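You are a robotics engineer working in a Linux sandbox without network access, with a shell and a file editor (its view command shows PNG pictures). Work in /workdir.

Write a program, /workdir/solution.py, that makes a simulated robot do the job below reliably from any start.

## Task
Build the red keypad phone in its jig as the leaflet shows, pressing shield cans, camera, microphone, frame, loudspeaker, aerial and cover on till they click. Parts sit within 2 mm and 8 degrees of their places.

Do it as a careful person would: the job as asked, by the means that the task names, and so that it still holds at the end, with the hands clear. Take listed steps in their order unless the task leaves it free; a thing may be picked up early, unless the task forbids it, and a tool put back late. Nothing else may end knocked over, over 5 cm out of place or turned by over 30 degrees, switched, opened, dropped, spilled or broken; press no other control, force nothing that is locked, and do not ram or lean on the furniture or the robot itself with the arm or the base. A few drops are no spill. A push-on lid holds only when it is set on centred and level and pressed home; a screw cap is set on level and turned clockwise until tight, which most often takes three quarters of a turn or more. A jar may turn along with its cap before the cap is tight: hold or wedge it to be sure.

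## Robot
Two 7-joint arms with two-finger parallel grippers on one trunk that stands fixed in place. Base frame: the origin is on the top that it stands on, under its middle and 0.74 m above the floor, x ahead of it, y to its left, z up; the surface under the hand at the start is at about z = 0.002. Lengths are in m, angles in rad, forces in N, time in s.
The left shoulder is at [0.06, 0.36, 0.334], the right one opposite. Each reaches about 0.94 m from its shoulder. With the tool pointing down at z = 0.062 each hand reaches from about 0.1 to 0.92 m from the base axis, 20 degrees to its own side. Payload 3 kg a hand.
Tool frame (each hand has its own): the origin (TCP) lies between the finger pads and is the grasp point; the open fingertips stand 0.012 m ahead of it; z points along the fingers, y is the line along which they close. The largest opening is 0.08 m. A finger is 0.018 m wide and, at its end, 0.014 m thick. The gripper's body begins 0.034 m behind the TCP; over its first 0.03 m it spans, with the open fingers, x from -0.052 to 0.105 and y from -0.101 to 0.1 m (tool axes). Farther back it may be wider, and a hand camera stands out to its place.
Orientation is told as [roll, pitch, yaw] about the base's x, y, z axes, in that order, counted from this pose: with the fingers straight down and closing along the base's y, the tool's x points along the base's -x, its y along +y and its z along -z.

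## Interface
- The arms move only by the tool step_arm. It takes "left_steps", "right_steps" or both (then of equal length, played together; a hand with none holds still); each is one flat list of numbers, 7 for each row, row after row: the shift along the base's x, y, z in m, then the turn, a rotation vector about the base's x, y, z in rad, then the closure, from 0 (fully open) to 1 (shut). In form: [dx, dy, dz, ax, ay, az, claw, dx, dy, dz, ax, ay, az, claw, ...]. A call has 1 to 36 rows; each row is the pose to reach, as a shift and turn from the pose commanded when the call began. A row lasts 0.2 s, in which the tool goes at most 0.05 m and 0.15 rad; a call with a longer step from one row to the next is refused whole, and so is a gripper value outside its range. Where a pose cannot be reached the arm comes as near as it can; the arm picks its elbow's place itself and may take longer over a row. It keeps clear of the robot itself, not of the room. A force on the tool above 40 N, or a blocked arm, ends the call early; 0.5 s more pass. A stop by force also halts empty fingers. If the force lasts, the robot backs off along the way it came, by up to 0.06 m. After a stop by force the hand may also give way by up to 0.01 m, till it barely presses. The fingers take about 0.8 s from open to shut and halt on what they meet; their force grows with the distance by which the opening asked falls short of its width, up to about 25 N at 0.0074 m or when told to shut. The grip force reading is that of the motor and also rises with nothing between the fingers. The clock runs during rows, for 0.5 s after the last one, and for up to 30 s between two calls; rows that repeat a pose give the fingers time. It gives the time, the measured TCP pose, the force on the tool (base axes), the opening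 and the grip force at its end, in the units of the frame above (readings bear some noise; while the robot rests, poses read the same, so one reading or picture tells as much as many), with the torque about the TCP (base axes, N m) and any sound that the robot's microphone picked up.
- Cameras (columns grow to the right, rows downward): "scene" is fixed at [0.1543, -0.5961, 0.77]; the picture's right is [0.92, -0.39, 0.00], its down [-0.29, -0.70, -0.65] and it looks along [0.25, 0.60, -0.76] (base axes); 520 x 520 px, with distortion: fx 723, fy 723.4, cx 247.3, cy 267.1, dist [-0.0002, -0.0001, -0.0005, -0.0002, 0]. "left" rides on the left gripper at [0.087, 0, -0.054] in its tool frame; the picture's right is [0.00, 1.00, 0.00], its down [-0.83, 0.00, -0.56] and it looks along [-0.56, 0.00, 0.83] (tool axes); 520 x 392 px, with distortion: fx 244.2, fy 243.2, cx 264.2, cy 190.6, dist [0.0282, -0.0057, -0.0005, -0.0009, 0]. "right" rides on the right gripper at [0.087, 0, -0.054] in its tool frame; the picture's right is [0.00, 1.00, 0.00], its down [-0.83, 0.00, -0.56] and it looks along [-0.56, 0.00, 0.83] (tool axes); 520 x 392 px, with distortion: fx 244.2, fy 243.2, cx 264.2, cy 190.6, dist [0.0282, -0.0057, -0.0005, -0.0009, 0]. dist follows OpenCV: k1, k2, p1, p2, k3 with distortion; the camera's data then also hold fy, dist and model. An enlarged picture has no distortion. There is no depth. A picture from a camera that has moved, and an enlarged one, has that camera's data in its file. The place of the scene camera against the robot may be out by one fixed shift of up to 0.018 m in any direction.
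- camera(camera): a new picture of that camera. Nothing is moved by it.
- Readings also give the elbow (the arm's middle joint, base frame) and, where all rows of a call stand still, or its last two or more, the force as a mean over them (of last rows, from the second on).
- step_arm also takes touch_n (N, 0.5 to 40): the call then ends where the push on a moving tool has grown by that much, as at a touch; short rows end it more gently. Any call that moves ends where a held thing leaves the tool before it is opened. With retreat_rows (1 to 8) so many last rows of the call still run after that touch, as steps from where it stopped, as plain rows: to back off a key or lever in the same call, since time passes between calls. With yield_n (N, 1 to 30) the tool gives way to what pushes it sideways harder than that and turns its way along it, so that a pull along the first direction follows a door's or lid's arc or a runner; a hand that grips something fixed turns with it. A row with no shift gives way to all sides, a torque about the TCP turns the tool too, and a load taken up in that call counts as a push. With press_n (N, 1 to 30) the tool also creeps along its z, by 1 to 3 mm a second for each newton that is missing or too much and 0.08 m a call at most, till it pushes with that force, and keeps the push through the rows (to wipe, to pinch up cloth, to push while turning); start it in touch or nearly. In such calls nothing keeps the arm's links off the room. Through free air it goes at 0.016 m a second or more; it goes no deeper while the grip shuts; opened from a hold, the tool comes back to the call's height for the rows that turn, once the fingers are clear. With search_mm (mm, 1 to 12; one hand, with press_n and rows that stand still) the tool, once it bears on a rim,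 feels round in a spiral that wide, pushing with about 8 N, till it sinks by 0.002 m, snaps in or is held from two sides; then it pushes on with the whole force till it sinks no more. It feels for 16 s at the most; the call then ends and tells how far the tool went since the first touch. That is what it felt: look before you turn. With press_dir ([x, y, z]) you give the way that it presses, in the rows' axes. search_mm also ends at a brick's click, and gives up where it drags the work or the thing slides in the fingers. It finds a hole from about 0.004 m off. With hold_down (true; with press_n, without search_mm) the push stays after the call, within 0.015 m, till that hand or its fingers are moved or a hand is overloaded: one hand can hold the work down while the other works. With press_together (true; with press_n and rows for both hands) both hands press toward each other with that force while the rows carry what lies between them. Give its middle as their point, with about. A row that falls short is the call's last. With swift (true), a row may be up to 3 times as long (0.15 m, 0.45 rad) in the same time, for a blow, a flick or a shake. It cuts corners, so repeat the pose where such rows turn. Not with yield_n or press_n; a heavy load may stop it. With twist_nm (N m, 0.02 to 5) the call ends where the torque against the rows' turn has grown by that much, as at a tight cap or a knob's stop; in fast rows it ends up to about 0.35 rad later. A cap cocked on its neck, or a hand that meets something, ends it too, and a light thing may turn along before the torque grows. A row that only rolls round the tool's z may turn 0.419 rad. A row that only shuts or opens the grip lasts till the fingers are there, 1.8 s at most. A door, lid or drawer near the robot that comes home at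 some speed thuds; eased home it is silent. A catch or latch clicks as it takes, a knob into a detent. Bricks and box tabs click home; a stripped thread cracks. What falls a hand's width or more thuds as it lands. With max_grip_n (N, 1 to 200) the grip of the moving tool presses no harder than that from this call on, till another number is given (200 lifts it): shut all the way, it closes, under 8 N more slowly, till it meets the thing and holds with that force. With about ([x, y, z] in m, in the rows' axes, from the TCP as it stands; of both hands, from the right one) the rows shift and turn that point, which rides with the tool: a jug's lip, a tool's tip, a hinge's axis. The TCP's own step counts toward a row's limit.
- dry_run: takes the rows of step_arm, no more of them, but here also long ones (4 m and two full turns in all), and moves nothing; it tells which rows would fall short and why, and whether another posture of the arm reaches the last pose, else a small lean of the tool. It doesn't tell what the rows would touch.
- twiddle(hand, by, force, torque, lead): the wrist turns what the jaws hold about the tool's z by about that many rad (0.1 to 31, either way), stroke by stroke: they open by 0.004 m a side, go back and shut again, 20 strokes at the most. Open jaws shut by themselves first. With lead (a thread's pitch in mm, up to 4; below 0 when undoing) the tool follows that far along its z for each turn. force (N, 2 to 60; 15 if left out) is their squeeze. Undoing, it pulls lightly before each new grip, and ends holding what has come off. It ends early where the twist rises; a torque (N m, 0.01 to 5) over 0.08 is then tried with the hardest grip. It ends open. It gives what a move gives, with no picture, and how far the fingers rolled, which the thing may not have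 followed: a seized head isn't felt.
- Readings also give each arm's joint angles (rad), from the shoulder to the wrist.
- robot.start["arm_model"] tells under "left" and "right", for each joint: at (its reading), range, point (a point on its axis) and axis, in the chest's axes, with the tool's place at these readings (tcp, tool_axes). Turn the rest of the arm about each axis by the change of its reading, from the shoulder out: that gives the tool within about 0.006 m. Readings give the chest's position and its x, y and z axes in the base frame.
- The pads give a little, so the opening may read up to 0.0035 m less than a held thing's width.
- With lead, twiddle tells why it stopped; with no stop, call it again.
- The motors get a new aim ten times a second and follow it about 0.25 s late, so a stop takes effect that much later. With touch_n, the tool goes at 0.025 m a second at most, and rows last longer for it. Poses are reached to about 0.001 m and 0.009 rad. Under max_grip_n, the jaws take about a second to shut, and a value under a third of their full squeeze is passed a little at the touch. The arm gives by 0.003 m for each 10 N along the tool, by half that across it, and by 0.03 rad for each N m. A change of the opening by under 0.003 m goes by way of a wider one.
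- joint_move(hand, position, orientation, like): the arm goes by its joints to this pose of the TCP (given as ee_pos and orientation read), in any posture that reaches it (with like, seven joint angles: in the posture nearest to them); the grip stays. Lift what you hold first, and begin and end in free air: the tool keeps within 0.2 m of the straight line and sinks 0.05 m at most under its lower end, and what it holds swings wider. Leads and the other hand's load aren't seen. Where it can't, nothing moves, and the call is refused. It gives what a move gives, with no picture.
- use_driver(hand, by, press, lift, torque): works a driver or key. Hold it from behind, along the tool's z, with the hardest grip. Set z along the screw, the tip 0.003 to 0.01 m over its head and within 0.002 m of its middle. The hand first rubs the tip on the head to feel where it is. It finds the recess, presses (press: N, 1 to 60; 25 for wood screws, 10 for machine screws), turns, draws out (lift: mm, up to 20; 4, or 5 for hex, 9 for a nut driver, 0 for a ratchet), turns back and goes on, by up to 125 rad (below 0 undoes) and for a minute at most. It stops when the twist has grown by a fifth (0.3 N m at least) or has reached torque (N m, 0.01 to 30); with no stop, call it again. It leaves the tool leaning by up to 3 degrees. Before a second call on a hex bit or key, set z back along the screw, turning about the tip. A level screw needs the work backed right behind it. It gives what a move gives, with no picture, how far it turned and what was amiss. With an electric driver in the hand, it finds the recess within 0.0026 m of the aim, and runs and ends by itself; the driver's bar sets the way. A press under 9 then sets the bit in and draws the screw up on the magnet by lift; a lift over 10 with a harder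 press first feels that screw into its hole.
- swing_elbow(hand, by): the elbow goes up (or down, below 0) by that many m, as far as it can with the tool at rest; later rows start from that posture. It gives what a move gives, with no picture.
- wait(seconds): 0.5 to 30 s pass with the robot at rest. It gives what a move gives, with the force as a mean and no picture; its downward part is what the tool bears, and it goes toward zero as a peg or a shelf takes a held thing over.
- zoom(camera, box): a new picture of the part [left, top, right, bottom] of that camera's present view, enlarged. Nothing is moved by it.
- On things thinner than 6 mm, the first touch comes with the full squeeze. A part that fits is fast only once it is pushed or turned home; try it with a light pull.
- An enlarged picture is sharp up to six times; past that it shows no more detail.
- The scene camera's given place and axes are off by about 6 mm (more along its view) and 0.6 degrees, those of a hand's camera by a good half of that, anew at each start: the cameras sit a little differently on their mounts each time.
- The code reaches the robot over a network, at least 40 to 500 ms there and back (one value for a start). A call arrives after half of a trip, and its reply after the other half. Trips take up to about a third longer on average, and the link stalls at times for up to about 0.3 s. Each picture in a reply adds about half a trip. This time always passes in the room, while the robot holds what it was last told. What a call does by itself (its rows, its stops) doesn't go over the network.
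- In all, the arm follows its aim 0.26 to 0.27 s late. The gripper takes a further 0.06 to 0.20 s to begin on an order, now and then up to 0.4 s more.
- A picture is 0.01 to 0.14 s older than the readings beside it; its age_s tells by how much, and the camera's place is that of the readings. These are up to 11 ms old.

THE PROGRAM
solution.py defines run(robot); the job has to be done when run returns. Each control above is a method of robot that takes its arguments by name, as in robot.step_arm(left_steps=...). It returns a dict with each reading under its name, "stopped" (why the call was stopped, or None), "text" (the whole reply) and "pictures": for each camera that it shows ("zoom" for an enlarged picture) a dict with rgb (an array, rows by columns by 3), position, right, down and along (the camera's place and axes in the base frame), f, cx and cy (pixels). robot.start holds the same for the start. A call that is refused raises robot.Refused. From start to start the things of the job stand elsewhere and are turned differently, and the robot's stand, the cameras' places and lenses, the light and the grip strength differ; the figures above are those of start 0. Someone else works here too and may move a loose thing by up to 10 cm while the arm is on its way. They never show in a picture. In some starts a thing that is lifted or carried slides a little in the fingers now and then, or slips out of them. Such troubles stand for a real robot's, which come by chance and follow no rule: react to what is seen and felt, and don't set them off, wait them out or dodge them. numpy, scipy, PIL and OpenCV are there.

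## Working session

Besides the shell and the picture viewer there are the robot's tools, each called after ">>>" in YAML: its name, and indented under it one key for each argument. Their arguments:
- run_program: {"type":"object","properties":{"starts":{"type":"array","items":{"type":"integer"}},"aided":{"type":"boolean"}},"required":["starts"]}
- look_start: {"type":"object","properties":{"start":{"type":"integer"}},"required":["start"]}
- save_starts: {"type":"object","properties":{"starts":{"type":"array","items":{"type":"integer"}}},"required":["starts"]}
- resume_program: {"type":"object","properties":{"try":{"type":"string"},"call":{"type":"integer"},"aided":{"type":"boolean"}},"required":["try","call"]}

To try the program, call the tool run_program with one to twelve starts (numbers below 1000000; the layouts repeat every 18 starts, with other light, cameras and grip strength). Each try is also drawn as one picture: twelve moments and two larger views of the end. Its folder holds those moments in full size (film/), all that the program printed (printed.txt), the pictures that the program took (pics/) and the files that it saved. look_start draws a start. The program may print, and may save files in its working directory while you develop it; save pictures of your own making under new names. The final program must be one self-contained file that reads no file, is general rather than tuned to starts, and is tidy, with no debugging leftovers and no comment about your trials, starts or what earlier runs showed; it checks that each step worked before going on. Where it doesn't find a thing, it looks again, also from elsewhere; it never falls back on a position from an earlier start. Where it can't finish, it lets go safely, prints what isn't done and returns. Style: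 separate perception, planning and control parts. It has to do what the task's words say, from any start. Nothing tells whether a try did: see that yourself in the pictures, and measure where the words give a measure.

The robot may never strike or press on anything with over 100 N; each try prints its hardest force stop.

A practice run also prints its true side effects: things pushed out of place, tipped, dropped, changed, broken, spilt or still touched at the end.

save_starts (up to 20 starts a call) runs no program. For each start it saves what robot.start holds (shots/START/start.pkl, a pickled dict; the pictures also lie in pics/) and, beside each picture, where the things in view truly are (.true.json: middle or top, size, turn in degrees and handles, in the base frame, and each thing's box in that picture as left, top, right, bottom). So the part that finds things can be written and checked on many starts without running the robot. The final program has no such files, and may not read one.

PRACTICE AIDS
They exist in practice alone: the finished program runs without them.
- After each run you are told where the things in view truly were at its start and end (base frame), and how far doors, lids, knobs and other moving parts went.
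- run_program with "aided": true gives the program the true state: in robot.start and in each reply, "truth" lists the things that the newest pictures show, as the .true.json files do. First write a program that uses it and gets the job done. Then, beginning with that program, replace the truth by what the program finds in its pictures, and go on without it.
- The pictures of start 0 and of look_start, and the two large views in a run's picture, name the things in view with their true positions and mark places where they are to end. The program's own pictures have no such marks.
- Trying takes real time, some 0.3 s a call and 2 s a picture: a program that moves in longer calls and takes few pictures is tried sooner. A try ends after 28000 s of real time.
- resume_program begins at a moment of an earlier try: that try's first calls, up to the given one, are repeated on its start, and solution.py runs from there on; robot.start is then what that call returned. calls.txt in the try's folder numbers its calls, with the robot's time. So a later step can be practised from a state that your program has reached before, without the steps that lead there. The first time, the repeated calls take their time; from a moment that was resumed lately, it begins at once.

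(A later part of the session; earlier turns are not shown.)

```bash
cd /workdir; ls; ls src dev; wc -l src/*
```

```text
__pycache__
dev
pics
runs
shots
solution.py
src
start0
surveys
tmp
dev:
build.sh
cal0.py
cal1.py
cal2.py
devlog.py
f1.py
k0.py
k1.py
lib.py
m0.py
m1.py
meas.py
mk.sh
mont.py
o1.py
o2.py
ortho0.py
p1.py
r_survey.py
show.py
t2.py
tomo.py
xarm.py
xarm2.py
xlib.py

src:
a_base.py
b_models.py
c_see.py
d_find.py
e_kin.py
f_plan.py
g_hand.py
   91 src/a_base.py
  253 src/b_models.py
  209 src/c_see.py
  106 src/d_find.py
   95 src/e_kin.py
  157 src/f_plan.py
  140 src/g_hand.py
 1051 total
```

```bash
cd /workdir; cat src/a_base.py src/b_models.py
```

```text
"""Builds the red keypad phone in its jig.

Lengths are in millimetres and angles in radians; only the calls to the robot use metres.
Sections: geometry, part models, perception, planning, control, the job.
"""
import itertools
from dataclasses import dataclass, field

import cv2
import numpy as np
from scipy.ndimage import distance_transform_edt, gaussian_filter1d, map_coordinates
from scipy.optimize import least_squares
from scipy.spatial.transform import Rotation

# ======================================================================================
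# Geometry: poses are 4 x 4 matrices
# ======================================================================================

UP = np.array([0.0, 0.0, 1.0])
FINGERS_DOWN = np.diag([-1.0, 1.0, -1.0, 1.0])


def pose(position=(0, 0, 0), turn=(0, 0, 0)):
    """Pose from a position and a rotation vector."""
    T = np.eye(4)
    T[:3, :3] = cv2.Rodrigues(np.array(turn, float))[0]
    T[:3, 3] = position
    return T


def flat(x, y, z=0.0, yaw=0.0):
    return pose((x, y, z), (0, 0, yaw))


def inverse(T):
    out = np.eye(4)
    out[:3, :3] = T[:3, :3].T
    out[:3, 3] = -T[:3, :3].T @ T[:3, 3]
    return out


def apply(T, points):
    return np.asarray(points, float) @ T[:3, :3].T + T[:3, 3]


def shifted(T, shift):
    """T moved along the base axes."""
    out = T.copy()
    out[:3, 3] += shift
    return out


def raised(T, height):
    return shifted(T, (0, 0, height))


def rotvec(R):
    return Rotation.from_matrix(R[:3, :3]).as_rotvec()


def yaw_of(T):
    return np.arctan2(T[1, 0] - T[0, 1], T[0, 0] + T[1, 1])


def tilt_of(T):
    return np.arccos(np.clip(T[2, 2], -1, 1))


def levelled(T):
    return flat(*T[:3, 3], yaw_of(T))


def wrap(angle, period=2 * np.pi):
    return (angle + period / 2) % period - period / 2


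def unit(v):
    return v / np.maximum(np.linalg.norm(v, axis=-1, keepdims=True), 1e-12)


def tool_down(x, y, z, yaw):
    return flat(x, y, z, yaw) @ FINGERS_DOWN


def between(A, B, share):
    """Pose on the straight way from A to B."""
    T = pose(turn=share * rotvec(B[:3, :3] @ A[:3, :3].T)) @ A
    T[:3, 3] = A[:3, 3] + share * (B[:3, 3] - A[:3, 3])
    return T


# ======================================================================================
# Part models: flat patches stacked from the bottom up, as seen from above.
# A part's origin is the middle of its underside, and its +y points to the phone's top.
# ======================================================================================


def box(x, y, width, length, radius=0.0):
    """Counter-clockwise outline of a rectangle with rounded corners."""
    outline = []
    for quarter, (sx, sy) in enumerate([(1, 1), (-1, 1), (-1, -1), (1, -1)]):
        for angle in (quarter + np.linspace(0, 1, 7 if radius else 1)) * np.pi / 2:
            outline.append([x + sx * (width / 2 - radius) + radius * np.cos(angle),
                            y + sy * (length / 2 - radius) + radius * np.sin(angle)])
    return np.array(outline)


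def disc(x, y, diameter):
    angles = np.linspace(0, 2 * np.pi, 32, endpoint=False)
    return np.c_[x + diameter / 2 * np.cos(angles), y + diameter / 2 * np.sin(angles)]


@dataclass
class Patch:
    outline: np.ndarray
    z: float
    colour: tuple = None  # None: an opening
    foot: float = None  # the patch tops a block that reaches down to here
    lip: float = None  # height of a recess's edge


def pocket(outer, inner, top, floor, rim_colour, floor_colour):
    """A rim with a chamfered lead-in round a recess."""
    return [Patch(outer, top, rim_colour), Patch(inner, floor, floor_colour, lip=top - 1)]


def log_colour(rgb):
    return np.log(np.asarray(rgb, np.float32) + 20)


class Model:
    """The shape and look of a thing: a height map, sample points on its edges and on its faces."""

    CELL = 0.2

    def __init__(self, patches, symmetry=1):
        self.patches, self.symmetry = patches, symmetry
        corners = np.vstack([p.outline for p in patches])
        self.size = np.r_[np.ptp(corners, axis=0), max(p.z for p in patches)]
        self.radius = np.linalg.norm(corners, axis=1).max()
        self.corner = corners.min(0) - 2
        self.labels = np.full(np.ceil((self.size[1::-1] + 4) / self.CELL).astype(int), -1, np.int32)
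        for i, patch in enumerate(patches):
            cells = np.round((patch.outline - self.corner) / self.CELL * 16).astype(np.int32)
            cv2.fillPoly(self.labels, [cells], i, shift=4)
        self.known = np.array([p.colour is not None for p in patches] + [False])
        self.heights = np.where(self.known, [p.z for p in patches] + [0], -np.inf)
        self.colours = log_colour([p.colour or (0, 0, 0) for p in patches] + [(0, 0, 0)])
        self.points, self.normals, self.contrasts, self.owners = self._edge_samples()
        self.face_points, self.face_owners = self._face_samples()
        self.template = self._template()

    def label_at(self, xy):
        cells = np.round((xy[..., :2] - self.corner) / self.CELL).astype(int)
        cells = np.clip(cells, 0, np.array(self.labels.shape[::-1]) - 1)
        return self.labels[cells[..., 1], cells[..., 0]]

    def height_at(self, xy):
        return self.heights[self.label_at(xy)]

    def _edge_samples(self):
        samples = []
        for i, patch in enumerate(self.patches):
            ring = np.vstack([patch.outline, patch.outline[:1]])
            along = np.r_[0, np.cumsum(np.linalg.norm(np.diff(ring, axis=0), axis=1))]
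            count = int(max(12, along[-1] / np.clip(self.radius / 14, 0.5, 2.5)))
            at = (np.arange(count) + 0.5) * along[-1] / count
            side = np.searchsorted(along, at) - 1
            tangent = unit(ring[side + 1] - ring[side])
            xy = ring[side] + tangent * (at - along[side])[:, None]
            normal = np.c_[tangent[:, 1], -tangent[:, 0]]
            inner, outer = self.label_at(xy - 0.35 * normal), self.label_at(xy + 0.35 * normal)
            contrast = self.colours[i] - self.colours[outer]
            signed = self.known[i] & self.known[outer] & (np.linalg.norm(contrast, axis=1) > 0.4)
            contrast = unit(contrast) * signed[:, None]
            keep = (inner == i) & (outer < i)
            for z in [patch.lip or patch.z] + ([] if patch.foot is None else [patch.foot]):
                rows = np.c_[xy, np.full(count, z), normal, np.zeros(count), contrast, np.full(count, i)]
                samples.append(rows[keep])
        samples = np.vstack(samples)
        return samples[:, :3], samples[:, 3:6], samples[:, 6:9], samples[:, 9].astype(int)

    def _face_samples(self):
        step = self.radius / 22
        xy = np.mgrid[-self.radius:self.radius:step, -self.radius:self.radius:step].reshape(2, -1).T
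        labels = self.label_at(xy)
        keep = self.known[labels]
        for shift in ((1, 0), (0, 1), (-1, 0), (0, -1)):
            keep &= self.label_at(xy + np.array(shift) * max(0.4, step / 3)) == labels
        return np.c_[xy, self.heights[labels]][keep], labels[keep]

    def _template(self):
        """A few edge points with their normals, and a few face points with their colours, for a coarse search."""
        def spread(chosen, count):
            chosen = np.flatnonzero(chosen)
            return chosen[np.unique(np.linspace(0, len(chosen) - 1, count).astype(int))] if len(chosen) else chosen

        upper = np.array([self.patches[i].foot != z for i, z in zip(self.owners, self.points[:, 2])])
        broad = np.array([np.ptp(p.outline, axis=0).min() > self.radius / 20 + 0.45 for p in self.patches])
        marked = (self.contrasts.any(1) | ~self.known[self.owners]) & broad[self.owners]
        edges = np.r_[spread(upper & (self.owners == 0), 36), spread(upper & marked, 24)]
        shades, shade_of = np.unique(self.colours[self.face_owners], axis=0, return_inverse=True)
        shares = np.sqrt(np.bincount(shade_of.ravel()))
        faces = np.concatenate([spread(shade_of.ravel() == i, round(24 * share / shares.sum()))
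                                for i, share in enumerate(shares)])
        return (self.points[edges, :2], self.normals[edges, :2], self.face_points[faces, :2],
                self.colours[self.face_owners[faces]])

    def hides(self, points, eye):
        """Whether the thing stands between the points and the eye; all in its own frame."""
        rays = eye - points
        rises = np.array([0.5, 1.0, 1.7, 2.6, 3.8, 5.5, 8.0])[:, None, None]
        probes = points + rays / np.maximum(rays[:, 2:], 1.0) * rises
        return np.any(self.height_at(probes) > probes[..., 2] + 0.3, axis=0)


RED, BLACK, GOLD, STEEL = (145, 55, 52), (45, 48, 52), (170, 145, 60), (155, 165, 160)
GREEN, WHITE, CHIP = (52, 115, 95), (190, 200, 200), (50, 52, 55)


def jig_model():
    patches = [Patch(box(0, 0, 92.2, 162.1, 6), 9.8, (150, 158, 150))]
    for sx, sy in itertools.product((-1, 1), repeat=2):
        patches += [Patch(box(sx * 30.0, sy * 58.3, 5, 12.1), 13.4, BLACK, foot=10.3),
                    Patch(box(sx * 21.45, sy * 66.95, 12.1, 5), 13.4, BLACK, foot=10.3)]
    return Model(patches, symmetry=2)


def shell_model():
    return Model(
        [Patch(box(0, 0, 54, 128, 4.5), 7.5, RED, foot=0.3), Patch(box(0, 0, 50.8, 124.8, 3), 1.2, RED, lip=6.5)]
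        + pocket(box(0, 17.1, 47.6, 63.6, 2.5), box(0, 17.1, 43.7, 59.6, 0.8), 4.8, 1.2, RED, RED)
        + pocket(box(0, 54.3, 18.2, 10.2, 2.5), box(0, 54.3, 15.6, 7.6, 1.3), 4.8, 1.2, RED, RED)
        + [Patch(box(0, 18.6, 37.9, 50.8, 0.8), 1.4, (52, 60, 58)), Patch(box(0, 54.3, 9.6, 1.5, 0.7), 1.3, BLACK),
           Patch(box(0, -38.6, 42.6, 40.7), 0.6)])


def earpiece_model():
    return Model([Patch(box(0, 0, 15, 7, 1), 2.6, BLACK, foot=0), Patch(box(0, 0, 8, 5, 0.6), 2.8, STEEL),
                  Patch(box(-5.7, 0, 1.4, 4), 2.9, GOLD), Patch(box(5.7, 0, 1.4, 4), 2.9, GOLD)], symmetry=2)


def display_model():
    return Model([Patch(box(0, 0, 43, 59, 0.8), 2.4, (145, 158, 158), foot=0),
                  Patch(box(0, 13.2, 26, 9), 2.45, WHITE), Patch(box(0, -19.8, 24, 17.6), 2.45, (175, 120, 50)),
                  Patch(box(0, -24.6, 16, 3.7), 3.2, (160, 140, 55))])


def keypad_model():
    domes = [Patch(disc(x, y, 4.3), 4.7, (122, 130, 122)) for x in (-15, 0, 15) for y in (1.7, -4.4, -11, -17.6)]
    return Model([Patch(box(0, 0, 49.7, 46.8, 3), 4.5, (170, 180, 172), foot=2.4),
                  Patch(box(-17, 14, 9.5, 10.7, 2.5), 4.7, (60, 135, 85)),
                  Patch(box(17, 14, 9.5, 10.7, 2.5), 4.7, (165, 78, 74))] + domes)


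def board_model():
    chips = [(-9, 29, 17.7, 13.5, 2.4), (13.5, 29, 8.5, 6.4, 2.4), (-12, 6, 9.2, 9.2, 1.7), (3, 7, 6.2, 7.2, 1.7),
             (-16, -44, 6.1, 6.1, 1.7)]
    contacts = [Patch(box(x, y, 1.3, 4.2), 3.5, GOLD) for x in (-2.5, 0, 2.5) for y in (-18.3, -25.3)]
    return Model(
        [Patch(box(0, 0, 50, 124, 3), 1.0, GREEN, foot=0)]
        + pocket(box(0, 50, 11.4, 11.4, 1.8), box(0, 50, 8.9, 8.9, 0.6), 3.6, 1.0, STEEL, GREEN)
        + pocket(box(14, -53, 9.8, 9.8, 2.2), box(14, -53, 7.5, 7.5, 1.2), 2.5, 1.0, STEEL, GREEN)
        + [Patch(box(-9, 29, 22.1, 18, 1), 2.3, STEEL), Patch(box(-9, 29, 20.6, 16.4, 0.4), 1, GREEN, lip=2.7),
           Patch(box(13.5, 29, 13.1, 10.9, 1), 2.3, STEEL), Patch(box(13.5, 29, 11.6, 9.4, 0.4), 1, GREEN, lip=2.7)]
        + [Patch(box(x, y, w, h), z, CHIP) for x, y, w, h, z in chips]
        + [Patch(box(15, 4.1, 4, 6), 2.1, STEEL), Patch(box(-6.1, -54.9, 8, 6), 2.8, STEEL),
           Patch(box(0, -21.8, 17, 27, 0.5), 3.3, STEEL), Patch(box(0, -21.8, 10.9, 12.8), 3.45, CHIP)] + contacts)


def can_model(width, length, height):
    holes = [Patch(disc(sx * width / 4, sy * length / 4, 1.05), height, BLACK) for sx in (-1, 1) for sy in (-1, 1)]
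    return Model([Patch(box(0, 0, width - 0.15, length - 0.15, 1.2), height - 0.2, STEEL, foot=0)] + holes, symmetry=2)


def microphone_model():
    return Model([Patch(box(0, 0, 7, 7, 0.9), 2.1, (48, 95, 160), foot=0), Patch(disc(0, 0, 4.35), 2.3, GOLD)],
                 symmetry=4)


def camera_model():
    return Model([Patch(box(0, 0, 8.4, 8.4, 0.4), 3.6, BLACK, foot=0), Patch(disc(0, 0, 6.4), 5.6, BLACK),
                  Patch(disc(0, 0, 3.2), 5.7, (35, 65, 115))], symmetry=4)


def frame_model():
    rims = [(box(-14.5, 52.3, 10, 16, 2), box(-14.5, 52.3, 7.8, 13.8, 1), 6.3),
            (box(15.8, 53.9, 13, 12, 2), box(15.8, 53.9, 10.8, 9.8, 1), 6.3),
            (disc(-8, 26, 27.1), disc(-8, 26, 24.6), 6.4), (disc(15, 20, 12.9), disc(15, 20, 10.8), 5.5),
            (box(0, -19.1, 43.2, 58.2, 2.5), box(0, -19.1, 40.8, 55.8, 1), 6.4),
            (box(0, -54.7, 42.8, 12, 2), box(0, -54.7, 40.8, 9.9, 1), 5.5)]
    return Model(
        [Patch(box(0, 0, 50, 124, 3), 6.6, BLACK, foot=0.3), Patch(box(0, 0, 47.4, 121.6, 2), 3.8, BLACK, lip=6.9)]
        + [patch for outer, inner, top in rims for patch in pocket(outer, inner, top, 3.8, BLACK, BLACK)]
        + [Patch(box(0, 50, 12, 12), 3.8), Patch(box(0, -22, 16, 26.1), 3.8),
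           Patch(np.array([(8.1, -12.6), (12.1, -9), (8.1, -9)]), 3.85, WHITE)]
        + [Patch(box(x, 6.9, 1.9, 3.8), 4, GOLD) for x in (-15, -11.5, -8)])


def aerial_model():
    bars = [(-10.4, 2.5, 14), (-12, -2.5, 11), (-10.4, 0, 8), (-2, 0, 4.8)]
    posts = [(-16.8, 0, 6), (-7, -1.25, 3.5), (-3.9, 1.25, 3.5)]
    trace = [box(s * x, s * y, w, 1.1) for x, y, w in bars for s in (-1, 1)]
    trace += [box(s * x, s * y, 1.1, h) for x, y, h in posts for s in (-1, 1)]
    return Model([Patch(box(0, 0, 40, 9, 1), 4, BLACK, foot=0)] + [Patch(t, 4.1, (150, 105, 62)) for t in trace],
                 symmetry=2)


def motor_model():
    return Model([Patch(disc(0, 0, 10), 2.8, STEEL, foot=0), Patch(disc(0, 0, 7.2), 3.1, (190, 175, 75))], symmetry=0)


def loudspeaker_model():
    return Model([Patch(disc(0, 0, 24), 4, BLACK, foot=0), Patch(disc(0, 0, 15), 5.3, STEEL)], symmetry=0)


def sim_model():
    outline = np.array([(7.5, -12.5), (7.5, 9.5), (4.5, 12.5), (-7.5, 12.5), (-7.5, -12.5)])
    return Model([Patch(outline, 0.8, (190, 175, 50), foot=0)])


def torch_model():
    return Model([Patch(box(0, 0, 10, 9, 1), 5.6, WHITE, foot=0), Patch(disc(0, 0, 3), 5.8, (195, 190, 90))],
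                 symmetry=2)


def jack_model():
    pads = [Patch(box(x, y, 1.1, 2.2), 5.1, (185, 160, 70)) for x in (-2, 2) for y in (-3, 3)]
    return Model([Patch(box(0, 0, 7, 13, 0.5), 5, (180, 105, 55), foot=0)] + pads, symmetry=2)


def battery_model():
    contacts = [Patch(box(x, 23.6, 2.3, 6.3), 6.6, GOLD) for x in (-15, -11.5, -8)]
    return Model([Patch(box(0, 0, 40, 55, 0.8), 6.5, (48, 75, 122), foot=0),
                  Patch(box(0, 22.5, 38, 8.3), 6.55, (175, 185, 195))] + contacts)


def cover_model():
    slots = [Patch(box(-7.8, 26.2 + 3.2 * k, w, 1.2, 0.6), 11.6, BLACK) for k, w in
             ((-2, 12), (-1, 17), (0, 19), (1, 17), (2, 12))]
    return Model([Patch(box(0, 0, 54, 128, 4.5), 10.7, RED, foot=0), Patch(box(0, 50.2, 13, 13, 3), 11.6, BLACK),
                  Patch(disc(15, 54.1, 7), 11.6, WHITE)] + slots)
```

```bash
cd /workdir; cat src/c_see.py src/d_find.py
```

```text
# ======================================================================================
# Perception: hand cameras
# ======================================================================================

PICTURE = np.array([520, 392])
NOMINAL_FOCAL = 244.0
NOMINAL_MOUNT = np.array([[0, -0.8271, -0.5621, 86.5], [1, 0, 0, 0], [0, -0.5621, 0.8271, -53.7], [0, 0, 0, 1]])


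class Eye:
    """A hand camera: how it sits on its tool, and how its reported place differs from the tool's readings."""

    def __init__(self):
        self.mount = NOMINAL_MOUNT.copy()
        self.focal_gain = 1.0
        self.differences = []

    def tool_pose(self, picture, reading):
        """The tool's pose from the camera's reported place, which is steadier than the reading."""
        camera = np.eye(4)
        axes = np.array([picture["right"], picture["down"], picture["along"]]).T
        camera[:3, :3], camera[:3, 3] = Rotation.from_matrix(axes).as_matrix(), 1000 * np.array(picture["position"])
        expected = reading @ NOMINAL_MOUNT
        self.differences.append(np.r_[camera[:3, 3] - expected[:3, 3], rotvec(camera @ inverse(expected))])
        bias = np.mean(self.differences, axis=0)
        camera[:3, :3] = pose(turn=-bias[3:])[:3, :3] @ camera[:3, :3]
        return shifted(camera, -bias[:3]) @ inverse(NOMINAL_MOUNT)


class View:
    """One enlarged picture, with the pose of the tool and the opening of the fingers at the time."""

    def __init__(self, picture, eye, tool, opening):
        self.image = log_colour(picture["rgb"])
        self.focal, self.centre = picture["f"], np.array([picture["cx"], picture["cy"]])
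        self.eye, self.tool, self.opening = eye, tool, opening

    @property
    def camera(self):
        return self.tool @ self.eye.mount

    def project(self, points):
        local = apply(inverse(self.camera), points)
        return local[..., :2] / np.maximum(local[..., 2:], 1.0) * self.focal * self.eye.focal_gain + self.centre

    def pixel_size(self, point):
        return np.linalg.norm(point - self.camera[:3, 3]) / self.focal

    def sees(self, points, margin=3):
        """Whether the points lie in the picture, and not behind a finger."""
        pixels = self.project(points)
        inside = np.all((pixels > margin) & (pixels < PICTURE - 1 - margin), axis=-1)
        start = self.eye.mount[:3, 3]
        rays = apply(inverse(self.tool), points) - start
        half = self.opening / 2
        for side, (width, thickness, z0, z1) in itertools.product((-1, 1), [(9.5, 15, -12, 12.3), (14, 32, -45, -8)]):
            corners = np.array([[-width, side * (half + 0.6), z0], [width, side * (half + thickness), z1]])
            crossings = (corners.reshape(2, *[1] * (rays.ndim - 1), 3) - start) / (rays + 1e-9)
            enter, leave = crossings.min(0).max(-1), crossings.max(0).min(-1)
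            inside &= (enter > leave) | (enter > 0.995)
        return inside

    def sample(self, pixels, blur=0.0):
        image = cv2.GaussianBlur(self.image, (0, 0), blur) if blur > 0.6 else self.image
        return cv2.remap(image, pixels.astype(np.float32), None, cv2.INTER_LINEAR, borderMode=cv2.BORDER_REPLICATE)


# ======================================================================================
# Perception: fitting a model's edges to pictures
# ======================================================================================

LEVEL = np.array([50, 50, 1e-3, 1e-5, 1e-5, 1.0])  # how far a fit may go: shift along and turn about x, y, z
UPRIGHT = np.array([50, 50, 50, 1e-5, 1e-5, 1.0])
FREE = np.array([50, 50, 50, 1.0, 1.0, 1.0])


class Trace:
    """The strength of the picture's edges along short lines across a model's visible edges."""

    HALF = 14
    FAINT = 0.025

    def __init__(self, model, T, view, reach, cover=()):
        eye = view.camera[:3, 3]
        points = apply(T, model.points)
        seen = view.sees(points) & ~model.hides(model.points, apply(inverse(T), eye))
        for other, place in cover:
            seen &= ~other.hides(apply(inverse(place), points), apply(inverse(place), eye))
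        self.view, self.index, points = view, np.flatnonzero(seen), points[seen]
        self.pixels = view.project(points)
        outward = model.normals[seen] @ T[:3, :3].T
        along = unit(view.project(points + 0.1 * np.cross(T[:3, 2], outward)) - self.pixels)
        self.across = along[:, ::-1] * [1, -1]
        self.across *= np.sign(np.sum(self.across * (view.project(points + 0.1 * outward) - self.pixels), 1))[:, None]
        self.pixel_size = view.pixel_size(T[:3, 3])
        self.step = max(0.7, reach / self.pixel_size / (self.HALF - 3))
        self.offsets = np.arange(-self.HALF, self.HALF + 1) * self.step
        local = apply(inverse(view.camera), points)
        slope = np.c_[self.across * view.focal, -np.sum(self.across * (self.pixels - view.centre), 1)] / local[:, 2:]
        slope = slope @ view.camera[:3, :3].T
        self.jacobian = np.c_[slope, np.cross(points - T[:3, 3], slope)]
        self.strength = np.zeros((len(points), len(self.offsets)))
        if len(points):
            lines = self.pixels[:, None] + self.across[:, None] * self.offsets[:, None]
            sideways = np.array([-1.5, 0, 1.5])[:, None, None, None] * self.step * along[:, None]
            taps = view.sample((lines + sideways).reshape(-1, len(self.offsets), 2), 0.5 * self.step)
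            gradient = gaussian_filter1d(taps.reshape(3, *lines.shape[:2], 3).mean(0), 1.0, axis=1, order=1)
            contrast = model.contrasts[seen][:, None]
            signed = np.maximum(-np.sum(gradient * contrast, -1), 0)
            self.strength = np.where(contrast.any(-1), signed, np.linalg.norm(gradient, axis=-1))

    def peaks(self):
        """Per line, 0 to 1 at each local peak of the edge strength, and 0 elsewhere."""
        s = self.strength
        peak = (s >= np.roll(s, 1, 1)) & (s > np.roll(s, -1, 1))
        peak[:, [0, -1]] = False
        return peak * s**2 / (s**2 + self.FAINT**2) * np.sqrt(s / (s.max(1, keepdims=True, initial=0) + 1e-9))

    def nearest(self, window):
        """Per line, the offset in pixels and the weight of the best edge within about the window."""
        spread = max(window / self.pixel_size, 1.5)
        merit = self.peaks() * np.exp(-0.5 * (self.offsets / spread) ** 2)
        rows, best = np.arange(len(merit)), np.clip(merit.argmax(1), 1, 2 * self.HALF - 1)
        before, here, after = (self.strength[rows, best + k] for k in (-1, 0, 1))
        between_steps = np.clip((before - after) / (2 * (before - 2 * here + after) - 1e-9), -0.5, 0.5)
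        return self.offsets[best] + between_steps * self.step, merit[rows, best]


def moved(T, change):
    """T shifted and turned about its own origin, in base axes."""
    out = pose(turn=change[3:]) @ T
    out[:3, 3] = T[:3, 3] + change[:3]
    return out


def sweep(model, T, views, reach, cover=()):
    """The best pose on a grid of shifts and turns within the thing's own plane."""
    steps = np.linspace(-reach, reach, 11)
    turns = steps * min(1 / model.radius, 0.2 / reach) if model.symmetry else [0.0]
    grid = np.array(list(itertools.product(steps, steps, turns)))
    changes = np.c_[grid[:, :2] @ T[:3, :2].T, grid[:, 2:] * T[:3, 2]]
    score = -1e-3 * np.linalg.norm(grid, axis=1)
    for view in views:
        trace = Trace(model, T, view, 1.3 * reach, cover)
        merit = gaussian_filter1d(trace.peaks(), 1.2, axis=1, mode="constant")
        cells = np.round(changes @ trace.jacobian.T / trace.step).astype(int) + trace.HALF
        score += merit[np.arange(len(merit)), np.clip(cells, 0, 2 * trace.HALF)].sum(1)
    return moved(T, changes[score.argmax()])


@dataclass
class Fit:
    pose: np.ndarray
    support: float  # share of the visible edges that the pictures show
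    likeness: float  # share of the visible faces that have their colour
    visible: float  # share of the edges in view

    @property
    def score(self):
        return self.support * self.likeness


def fit(model, T, views, reach=3.0, freedom=LEVEL, cover=(), axes=np.eye(4)):
    """Refines a pose that is out by up to about reach. The freedom is given along the axes."""
    start, spin = T, np.kron(np.eye(2), axes[:3, :3])
    stiffness = spin @ np.diag((freedom * [1, 1, 1, 1, 1, 1 if model.symmetry else 1e-3]) ** -2) @ spin.T
    while reach > 0.7:
        T = sweep(model, T, views, reach, cover)
        reach /= 3
    for window in (0.7, 0.5, 0.35, 0.25):
        rows, targets, weights = [], [], []
        for view in views:
            trace = Trace(model, T, view, 2.5 * window, cover)
            offsets, merit = trace.nearest(window)
            noise = max(0.25, 0.8 * trace.pixel_size) / trace.pixel_size
            rows.append(trace.jacobian / noise), targets.append(offsets / noise), weights.append(merit)
        rows, targets, weights = np.vstack(rows), np.concatenate(targets), np.concatenate(weights)
        gone = np.r_[T[:3, 3] - start[:3, 3], rotvec(T @ inverse(start))]
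        change = np.zeros(6)
        for _ in range(4):
            w = weights / (1 + (targets - rows @ change) ** 2) / 4
            change = np.linalg.solve(rows.T * w @ rows + stiffness, rows.T * w @ targets - stiffness @ gone)
        T = moved(T, change)
    visible = len(weights) / len(model.points) / len(views)
    return Fit(T, float(weights.mean()) if len(weights) else 0.0, likeness(model, T, views, cover), visible)


def colour_match(seen, expected):
    """0 to 1: how alike two log colours are. Brightness counts for little."""
    difference = seen - expected
    brightness = difference.mean(-1)
    tint = difference - brightness[..., None]
    return 1 / (1 + (np.sum(tint**2, -1) / 0.25**2 + brightness**2 / 0.6**2) ** 2 / 4)


def likeness(model, T, views, cover=()):
    matches = []
    points = apply(T, model.face_points)
    for view in views:
        eye = view.camera[:3, 3]
        seen = view.sees(points) & ~model.hides(model.face_points, apply(inverse(T), eye))
        for other, place in cover:
            seen &= ~other.hides(apply(inverse(place), points), apply(inverse(place), eye))
        if seen.any():
            colours = view.sample(view.project(points[seen])[None], 1.0)[0]
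            matches.append(colour_match(colours, model.colours[model.face_owners[seen]]))
    return float(np.concatenate(matches).mean()) if matches else 0.0


# ======================================================================================
# Perception: searching for a model anywhere in the pictures from one camera place
# ======================================================================================


class Sheet:
    """The pictures from one camera place, laid out on a level plane. Rows run along y, columns along x."""

    PLANE = 10.0
    DIRECTIONS = 8

    def __init__(self, views, middle, half_size, cell):
        self.views, self.cell, self.eye = views, cell, views[0].camera[:3, 3]
        self.corner = np.array(middle[:2]) - half_size
        size = np.ceil(2 * np.broadcast_to(half_size, 2) / cell / 8).astype(int) * 8
        self.image, self.valid = np.zeros((*size[::-1], 3), np.float32), np.zeros(size[::-1], bool)
        corners = np.float32([(0, 0), (size[0], 0), size, (0, size[1])]) / 4 + np.float32(size) * 3 / 8
        coarse = self.ground(np.moveaxis(np.mgrid[3.5:size[1]:8, 3.5:size[0]:8][::-1], 0, -1))
        for view in views:
            seen = np.kron(view.sees(coarse, margin=6), np.ones((8, 8), bool))
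            warp = cv2.getPerspectiveTransform(corners, np.float32(view.project(self.ground(corners))))
            self.image[seen] = cv2.warpPerspective(view.image, warp, tuple(map(int, size)), borderMode=cv2.BORDER_REPLICATE,
                                                   flags=cv2.INTER_LINEAR | cv2.WARP_INVERSE_MAP)[seen]
            self.valid |= seen
        self.levels = {}

    def ground(self, cells):
        xy = self.corner + cells * self.cell
        return np.concatenate([xy, np.full((*xy.shape[:-1], 1), self.PLANE)], axis=-1)

    def level(self, shrink):
        """The sheet at a coarser scale, and per direction how clear an edge lies at or next to each cell."""
        if shrink not in self.levels:
            image = cv2.resize(self.image, None, fx=1 / shrink, fy=1 / shrink, interpolation=cv2.INTER_AREA)
            valid = cv2.erode(np.uint8(self.valid[::shrink, ::shrink]), np.ones((3, 3)))
            gx, gy = (cv2.Sobel(image, cv2.CV_32F, k, 1 - k, scale=1 / 8) for k in (1, 0))
            xx, xy, yy = ((a * b).sum(-1) for a, b in ((gx, gx), (gx, gy), (gy, gy)))
            edges = []
            for angle in np.arange(self.DIRECTIONS) * 2 * np.pi / self.DIRECTIONS:
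                along = (xx - yy) * np.float32(np.cos(angle)) + 2 * xy * np.float32(np.sin(angle))
                edge = np.maximum(along / (xx + yy + 0.045**2), 0) * valid
                edges.append(np.uint8(40 * edge + 60 * cv2.dilate(edge, np.ones((3, 3)))))
            self.levels[shrink] = image, valid, edges
        return self.levels[shrink]

    def search(self, model, rest, count=4, slanted=False):
        """The likeliest poses of a thing whose underside is at about the height rest, with their scores."""
        shrink = int(np.clip(2 ** np.round(np.log2(model.radius / 22 / self.cell)), 1, 8)) * (1 + slanted)
        image, valid, edges = self.level(shrink)
        cell = self.cell * shrink
        top = rest + model.patches[0].z
        scale = (self.eye[2] - self.PLANE) / (self.eye[2] - top) / cell
        pad = int(1.3 * model.radius * scale) + 2
        points, normals, spots, colours = model.template
        shades, shade_of = np.unique(colours, axis=0, return_inverse=True)
        faces = [np.uint8(100 * colour_match(image, shade) * valid) for shade in shades]
        edges, faces = ([np.pad(m, pad).astype(np.uint16) for m in maps] for maps in (edges, faces))
        rows, columns = valid.shape

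        def total(maps, which, offsets):
            sums = np.zeros((rows, columns), np.uint16)
            for k, (x, y) in zip(which, np.round(offsets * scale).astype(int) + pad):
                sums += maps[k][y:y + rows, x:x + columns]
            return sums.astype(np.float32) / (100 * len(which))

        period = 2 * np.pi / model.symmetry if model.symmetry else 1e-3
        turns = np.linspace(0, period, int(period * model.radius * scale / 2.2) + 1, endpoint=False)
        warps = [flat(0, 0, 0, turn)[:2, :2] for turn in turns]
        if slanted:
            axes = [np.array([np.cos(a), np.sin(a)]) for a in np.arange(8) * np.pi / 8]
            warps = [(np.eye(2) + stretch * np.outer(axis, axis)) @ warp
                     for warp in warps for axis in axes for stretch in (-0.38, -0.2, 0.14)]
        best, chosen = np.zeros((rows, columns), np.float32), np.zeros((rows, columns), int)
        for i, warp in enumerate(warps):
            facing = normals @ np.linalg.inv(warp)
            directions = np.round(np.arctan2(facing[:, 1], facing[:, 0]) / np.pi * self.DIRECTIONS).astype(int)
            score = total(edges, directions % self.DIRECTIONS, points @ warp.T)
            score *= total(faces, shade_of.ravel(), spots @ warp.T)
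            better = score > best
            best[better], chosen[better] = score[better], i
        found = []
        for _ in range(count):
            row, column = np.unravel_index(best.argmax(), best.shape)
            spot = self.ground(np.array([column, row]) * shrink + (shrink - 1) / 2)
            found += [(float(best[row, column]), T) for T in self._poses(model, spot, top, warps[chosen[row, column]])]
            cv2.circle(best, (int(column), int(row)), int(0.6 * model.radius * scale) + 1, 0, -1)
        return found

    def _poses(self, model, spot, top, warp):
        """The poses in which the top face appears at the spot with this warp: one if level, else two."""
        ray = (spot - self.eye) / (spot[2] - self.eye[2])
        middle = self.eye + ray * (top - self.eye[2])
        if np.allclose(warp.T @ warp, np.eye(2)):
            return [flat(*middle[:2], top - model.patches[0].z, np.arctan2(warp[1, 0], warp[0, 0]))]
        along = unit(ray)
        across = np.vstack([warp, [0, 0]])
        across -= np.outer(along, along @ across)
        _, sizes, axes = np.linalg.svd(across)
        poses = []
        for sign in (-1, 1):
            x, y = (across / sizes[0] + sign * np.sqrt(1 - (sizes[1] / sizes[0]) ** 2) * np.outer(along, axes[1])).T
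            T = np.eye(4)
            T[:3, :3] = np.array([x, y, np.cross(x, y)]).T
            T[:3, 3] = middle + ray * model.radius * np.sin(tilt_of(T)) * 0.6 - T[:3, 2] * model.patches[0].z
            poses.append(T)
        return poses
```

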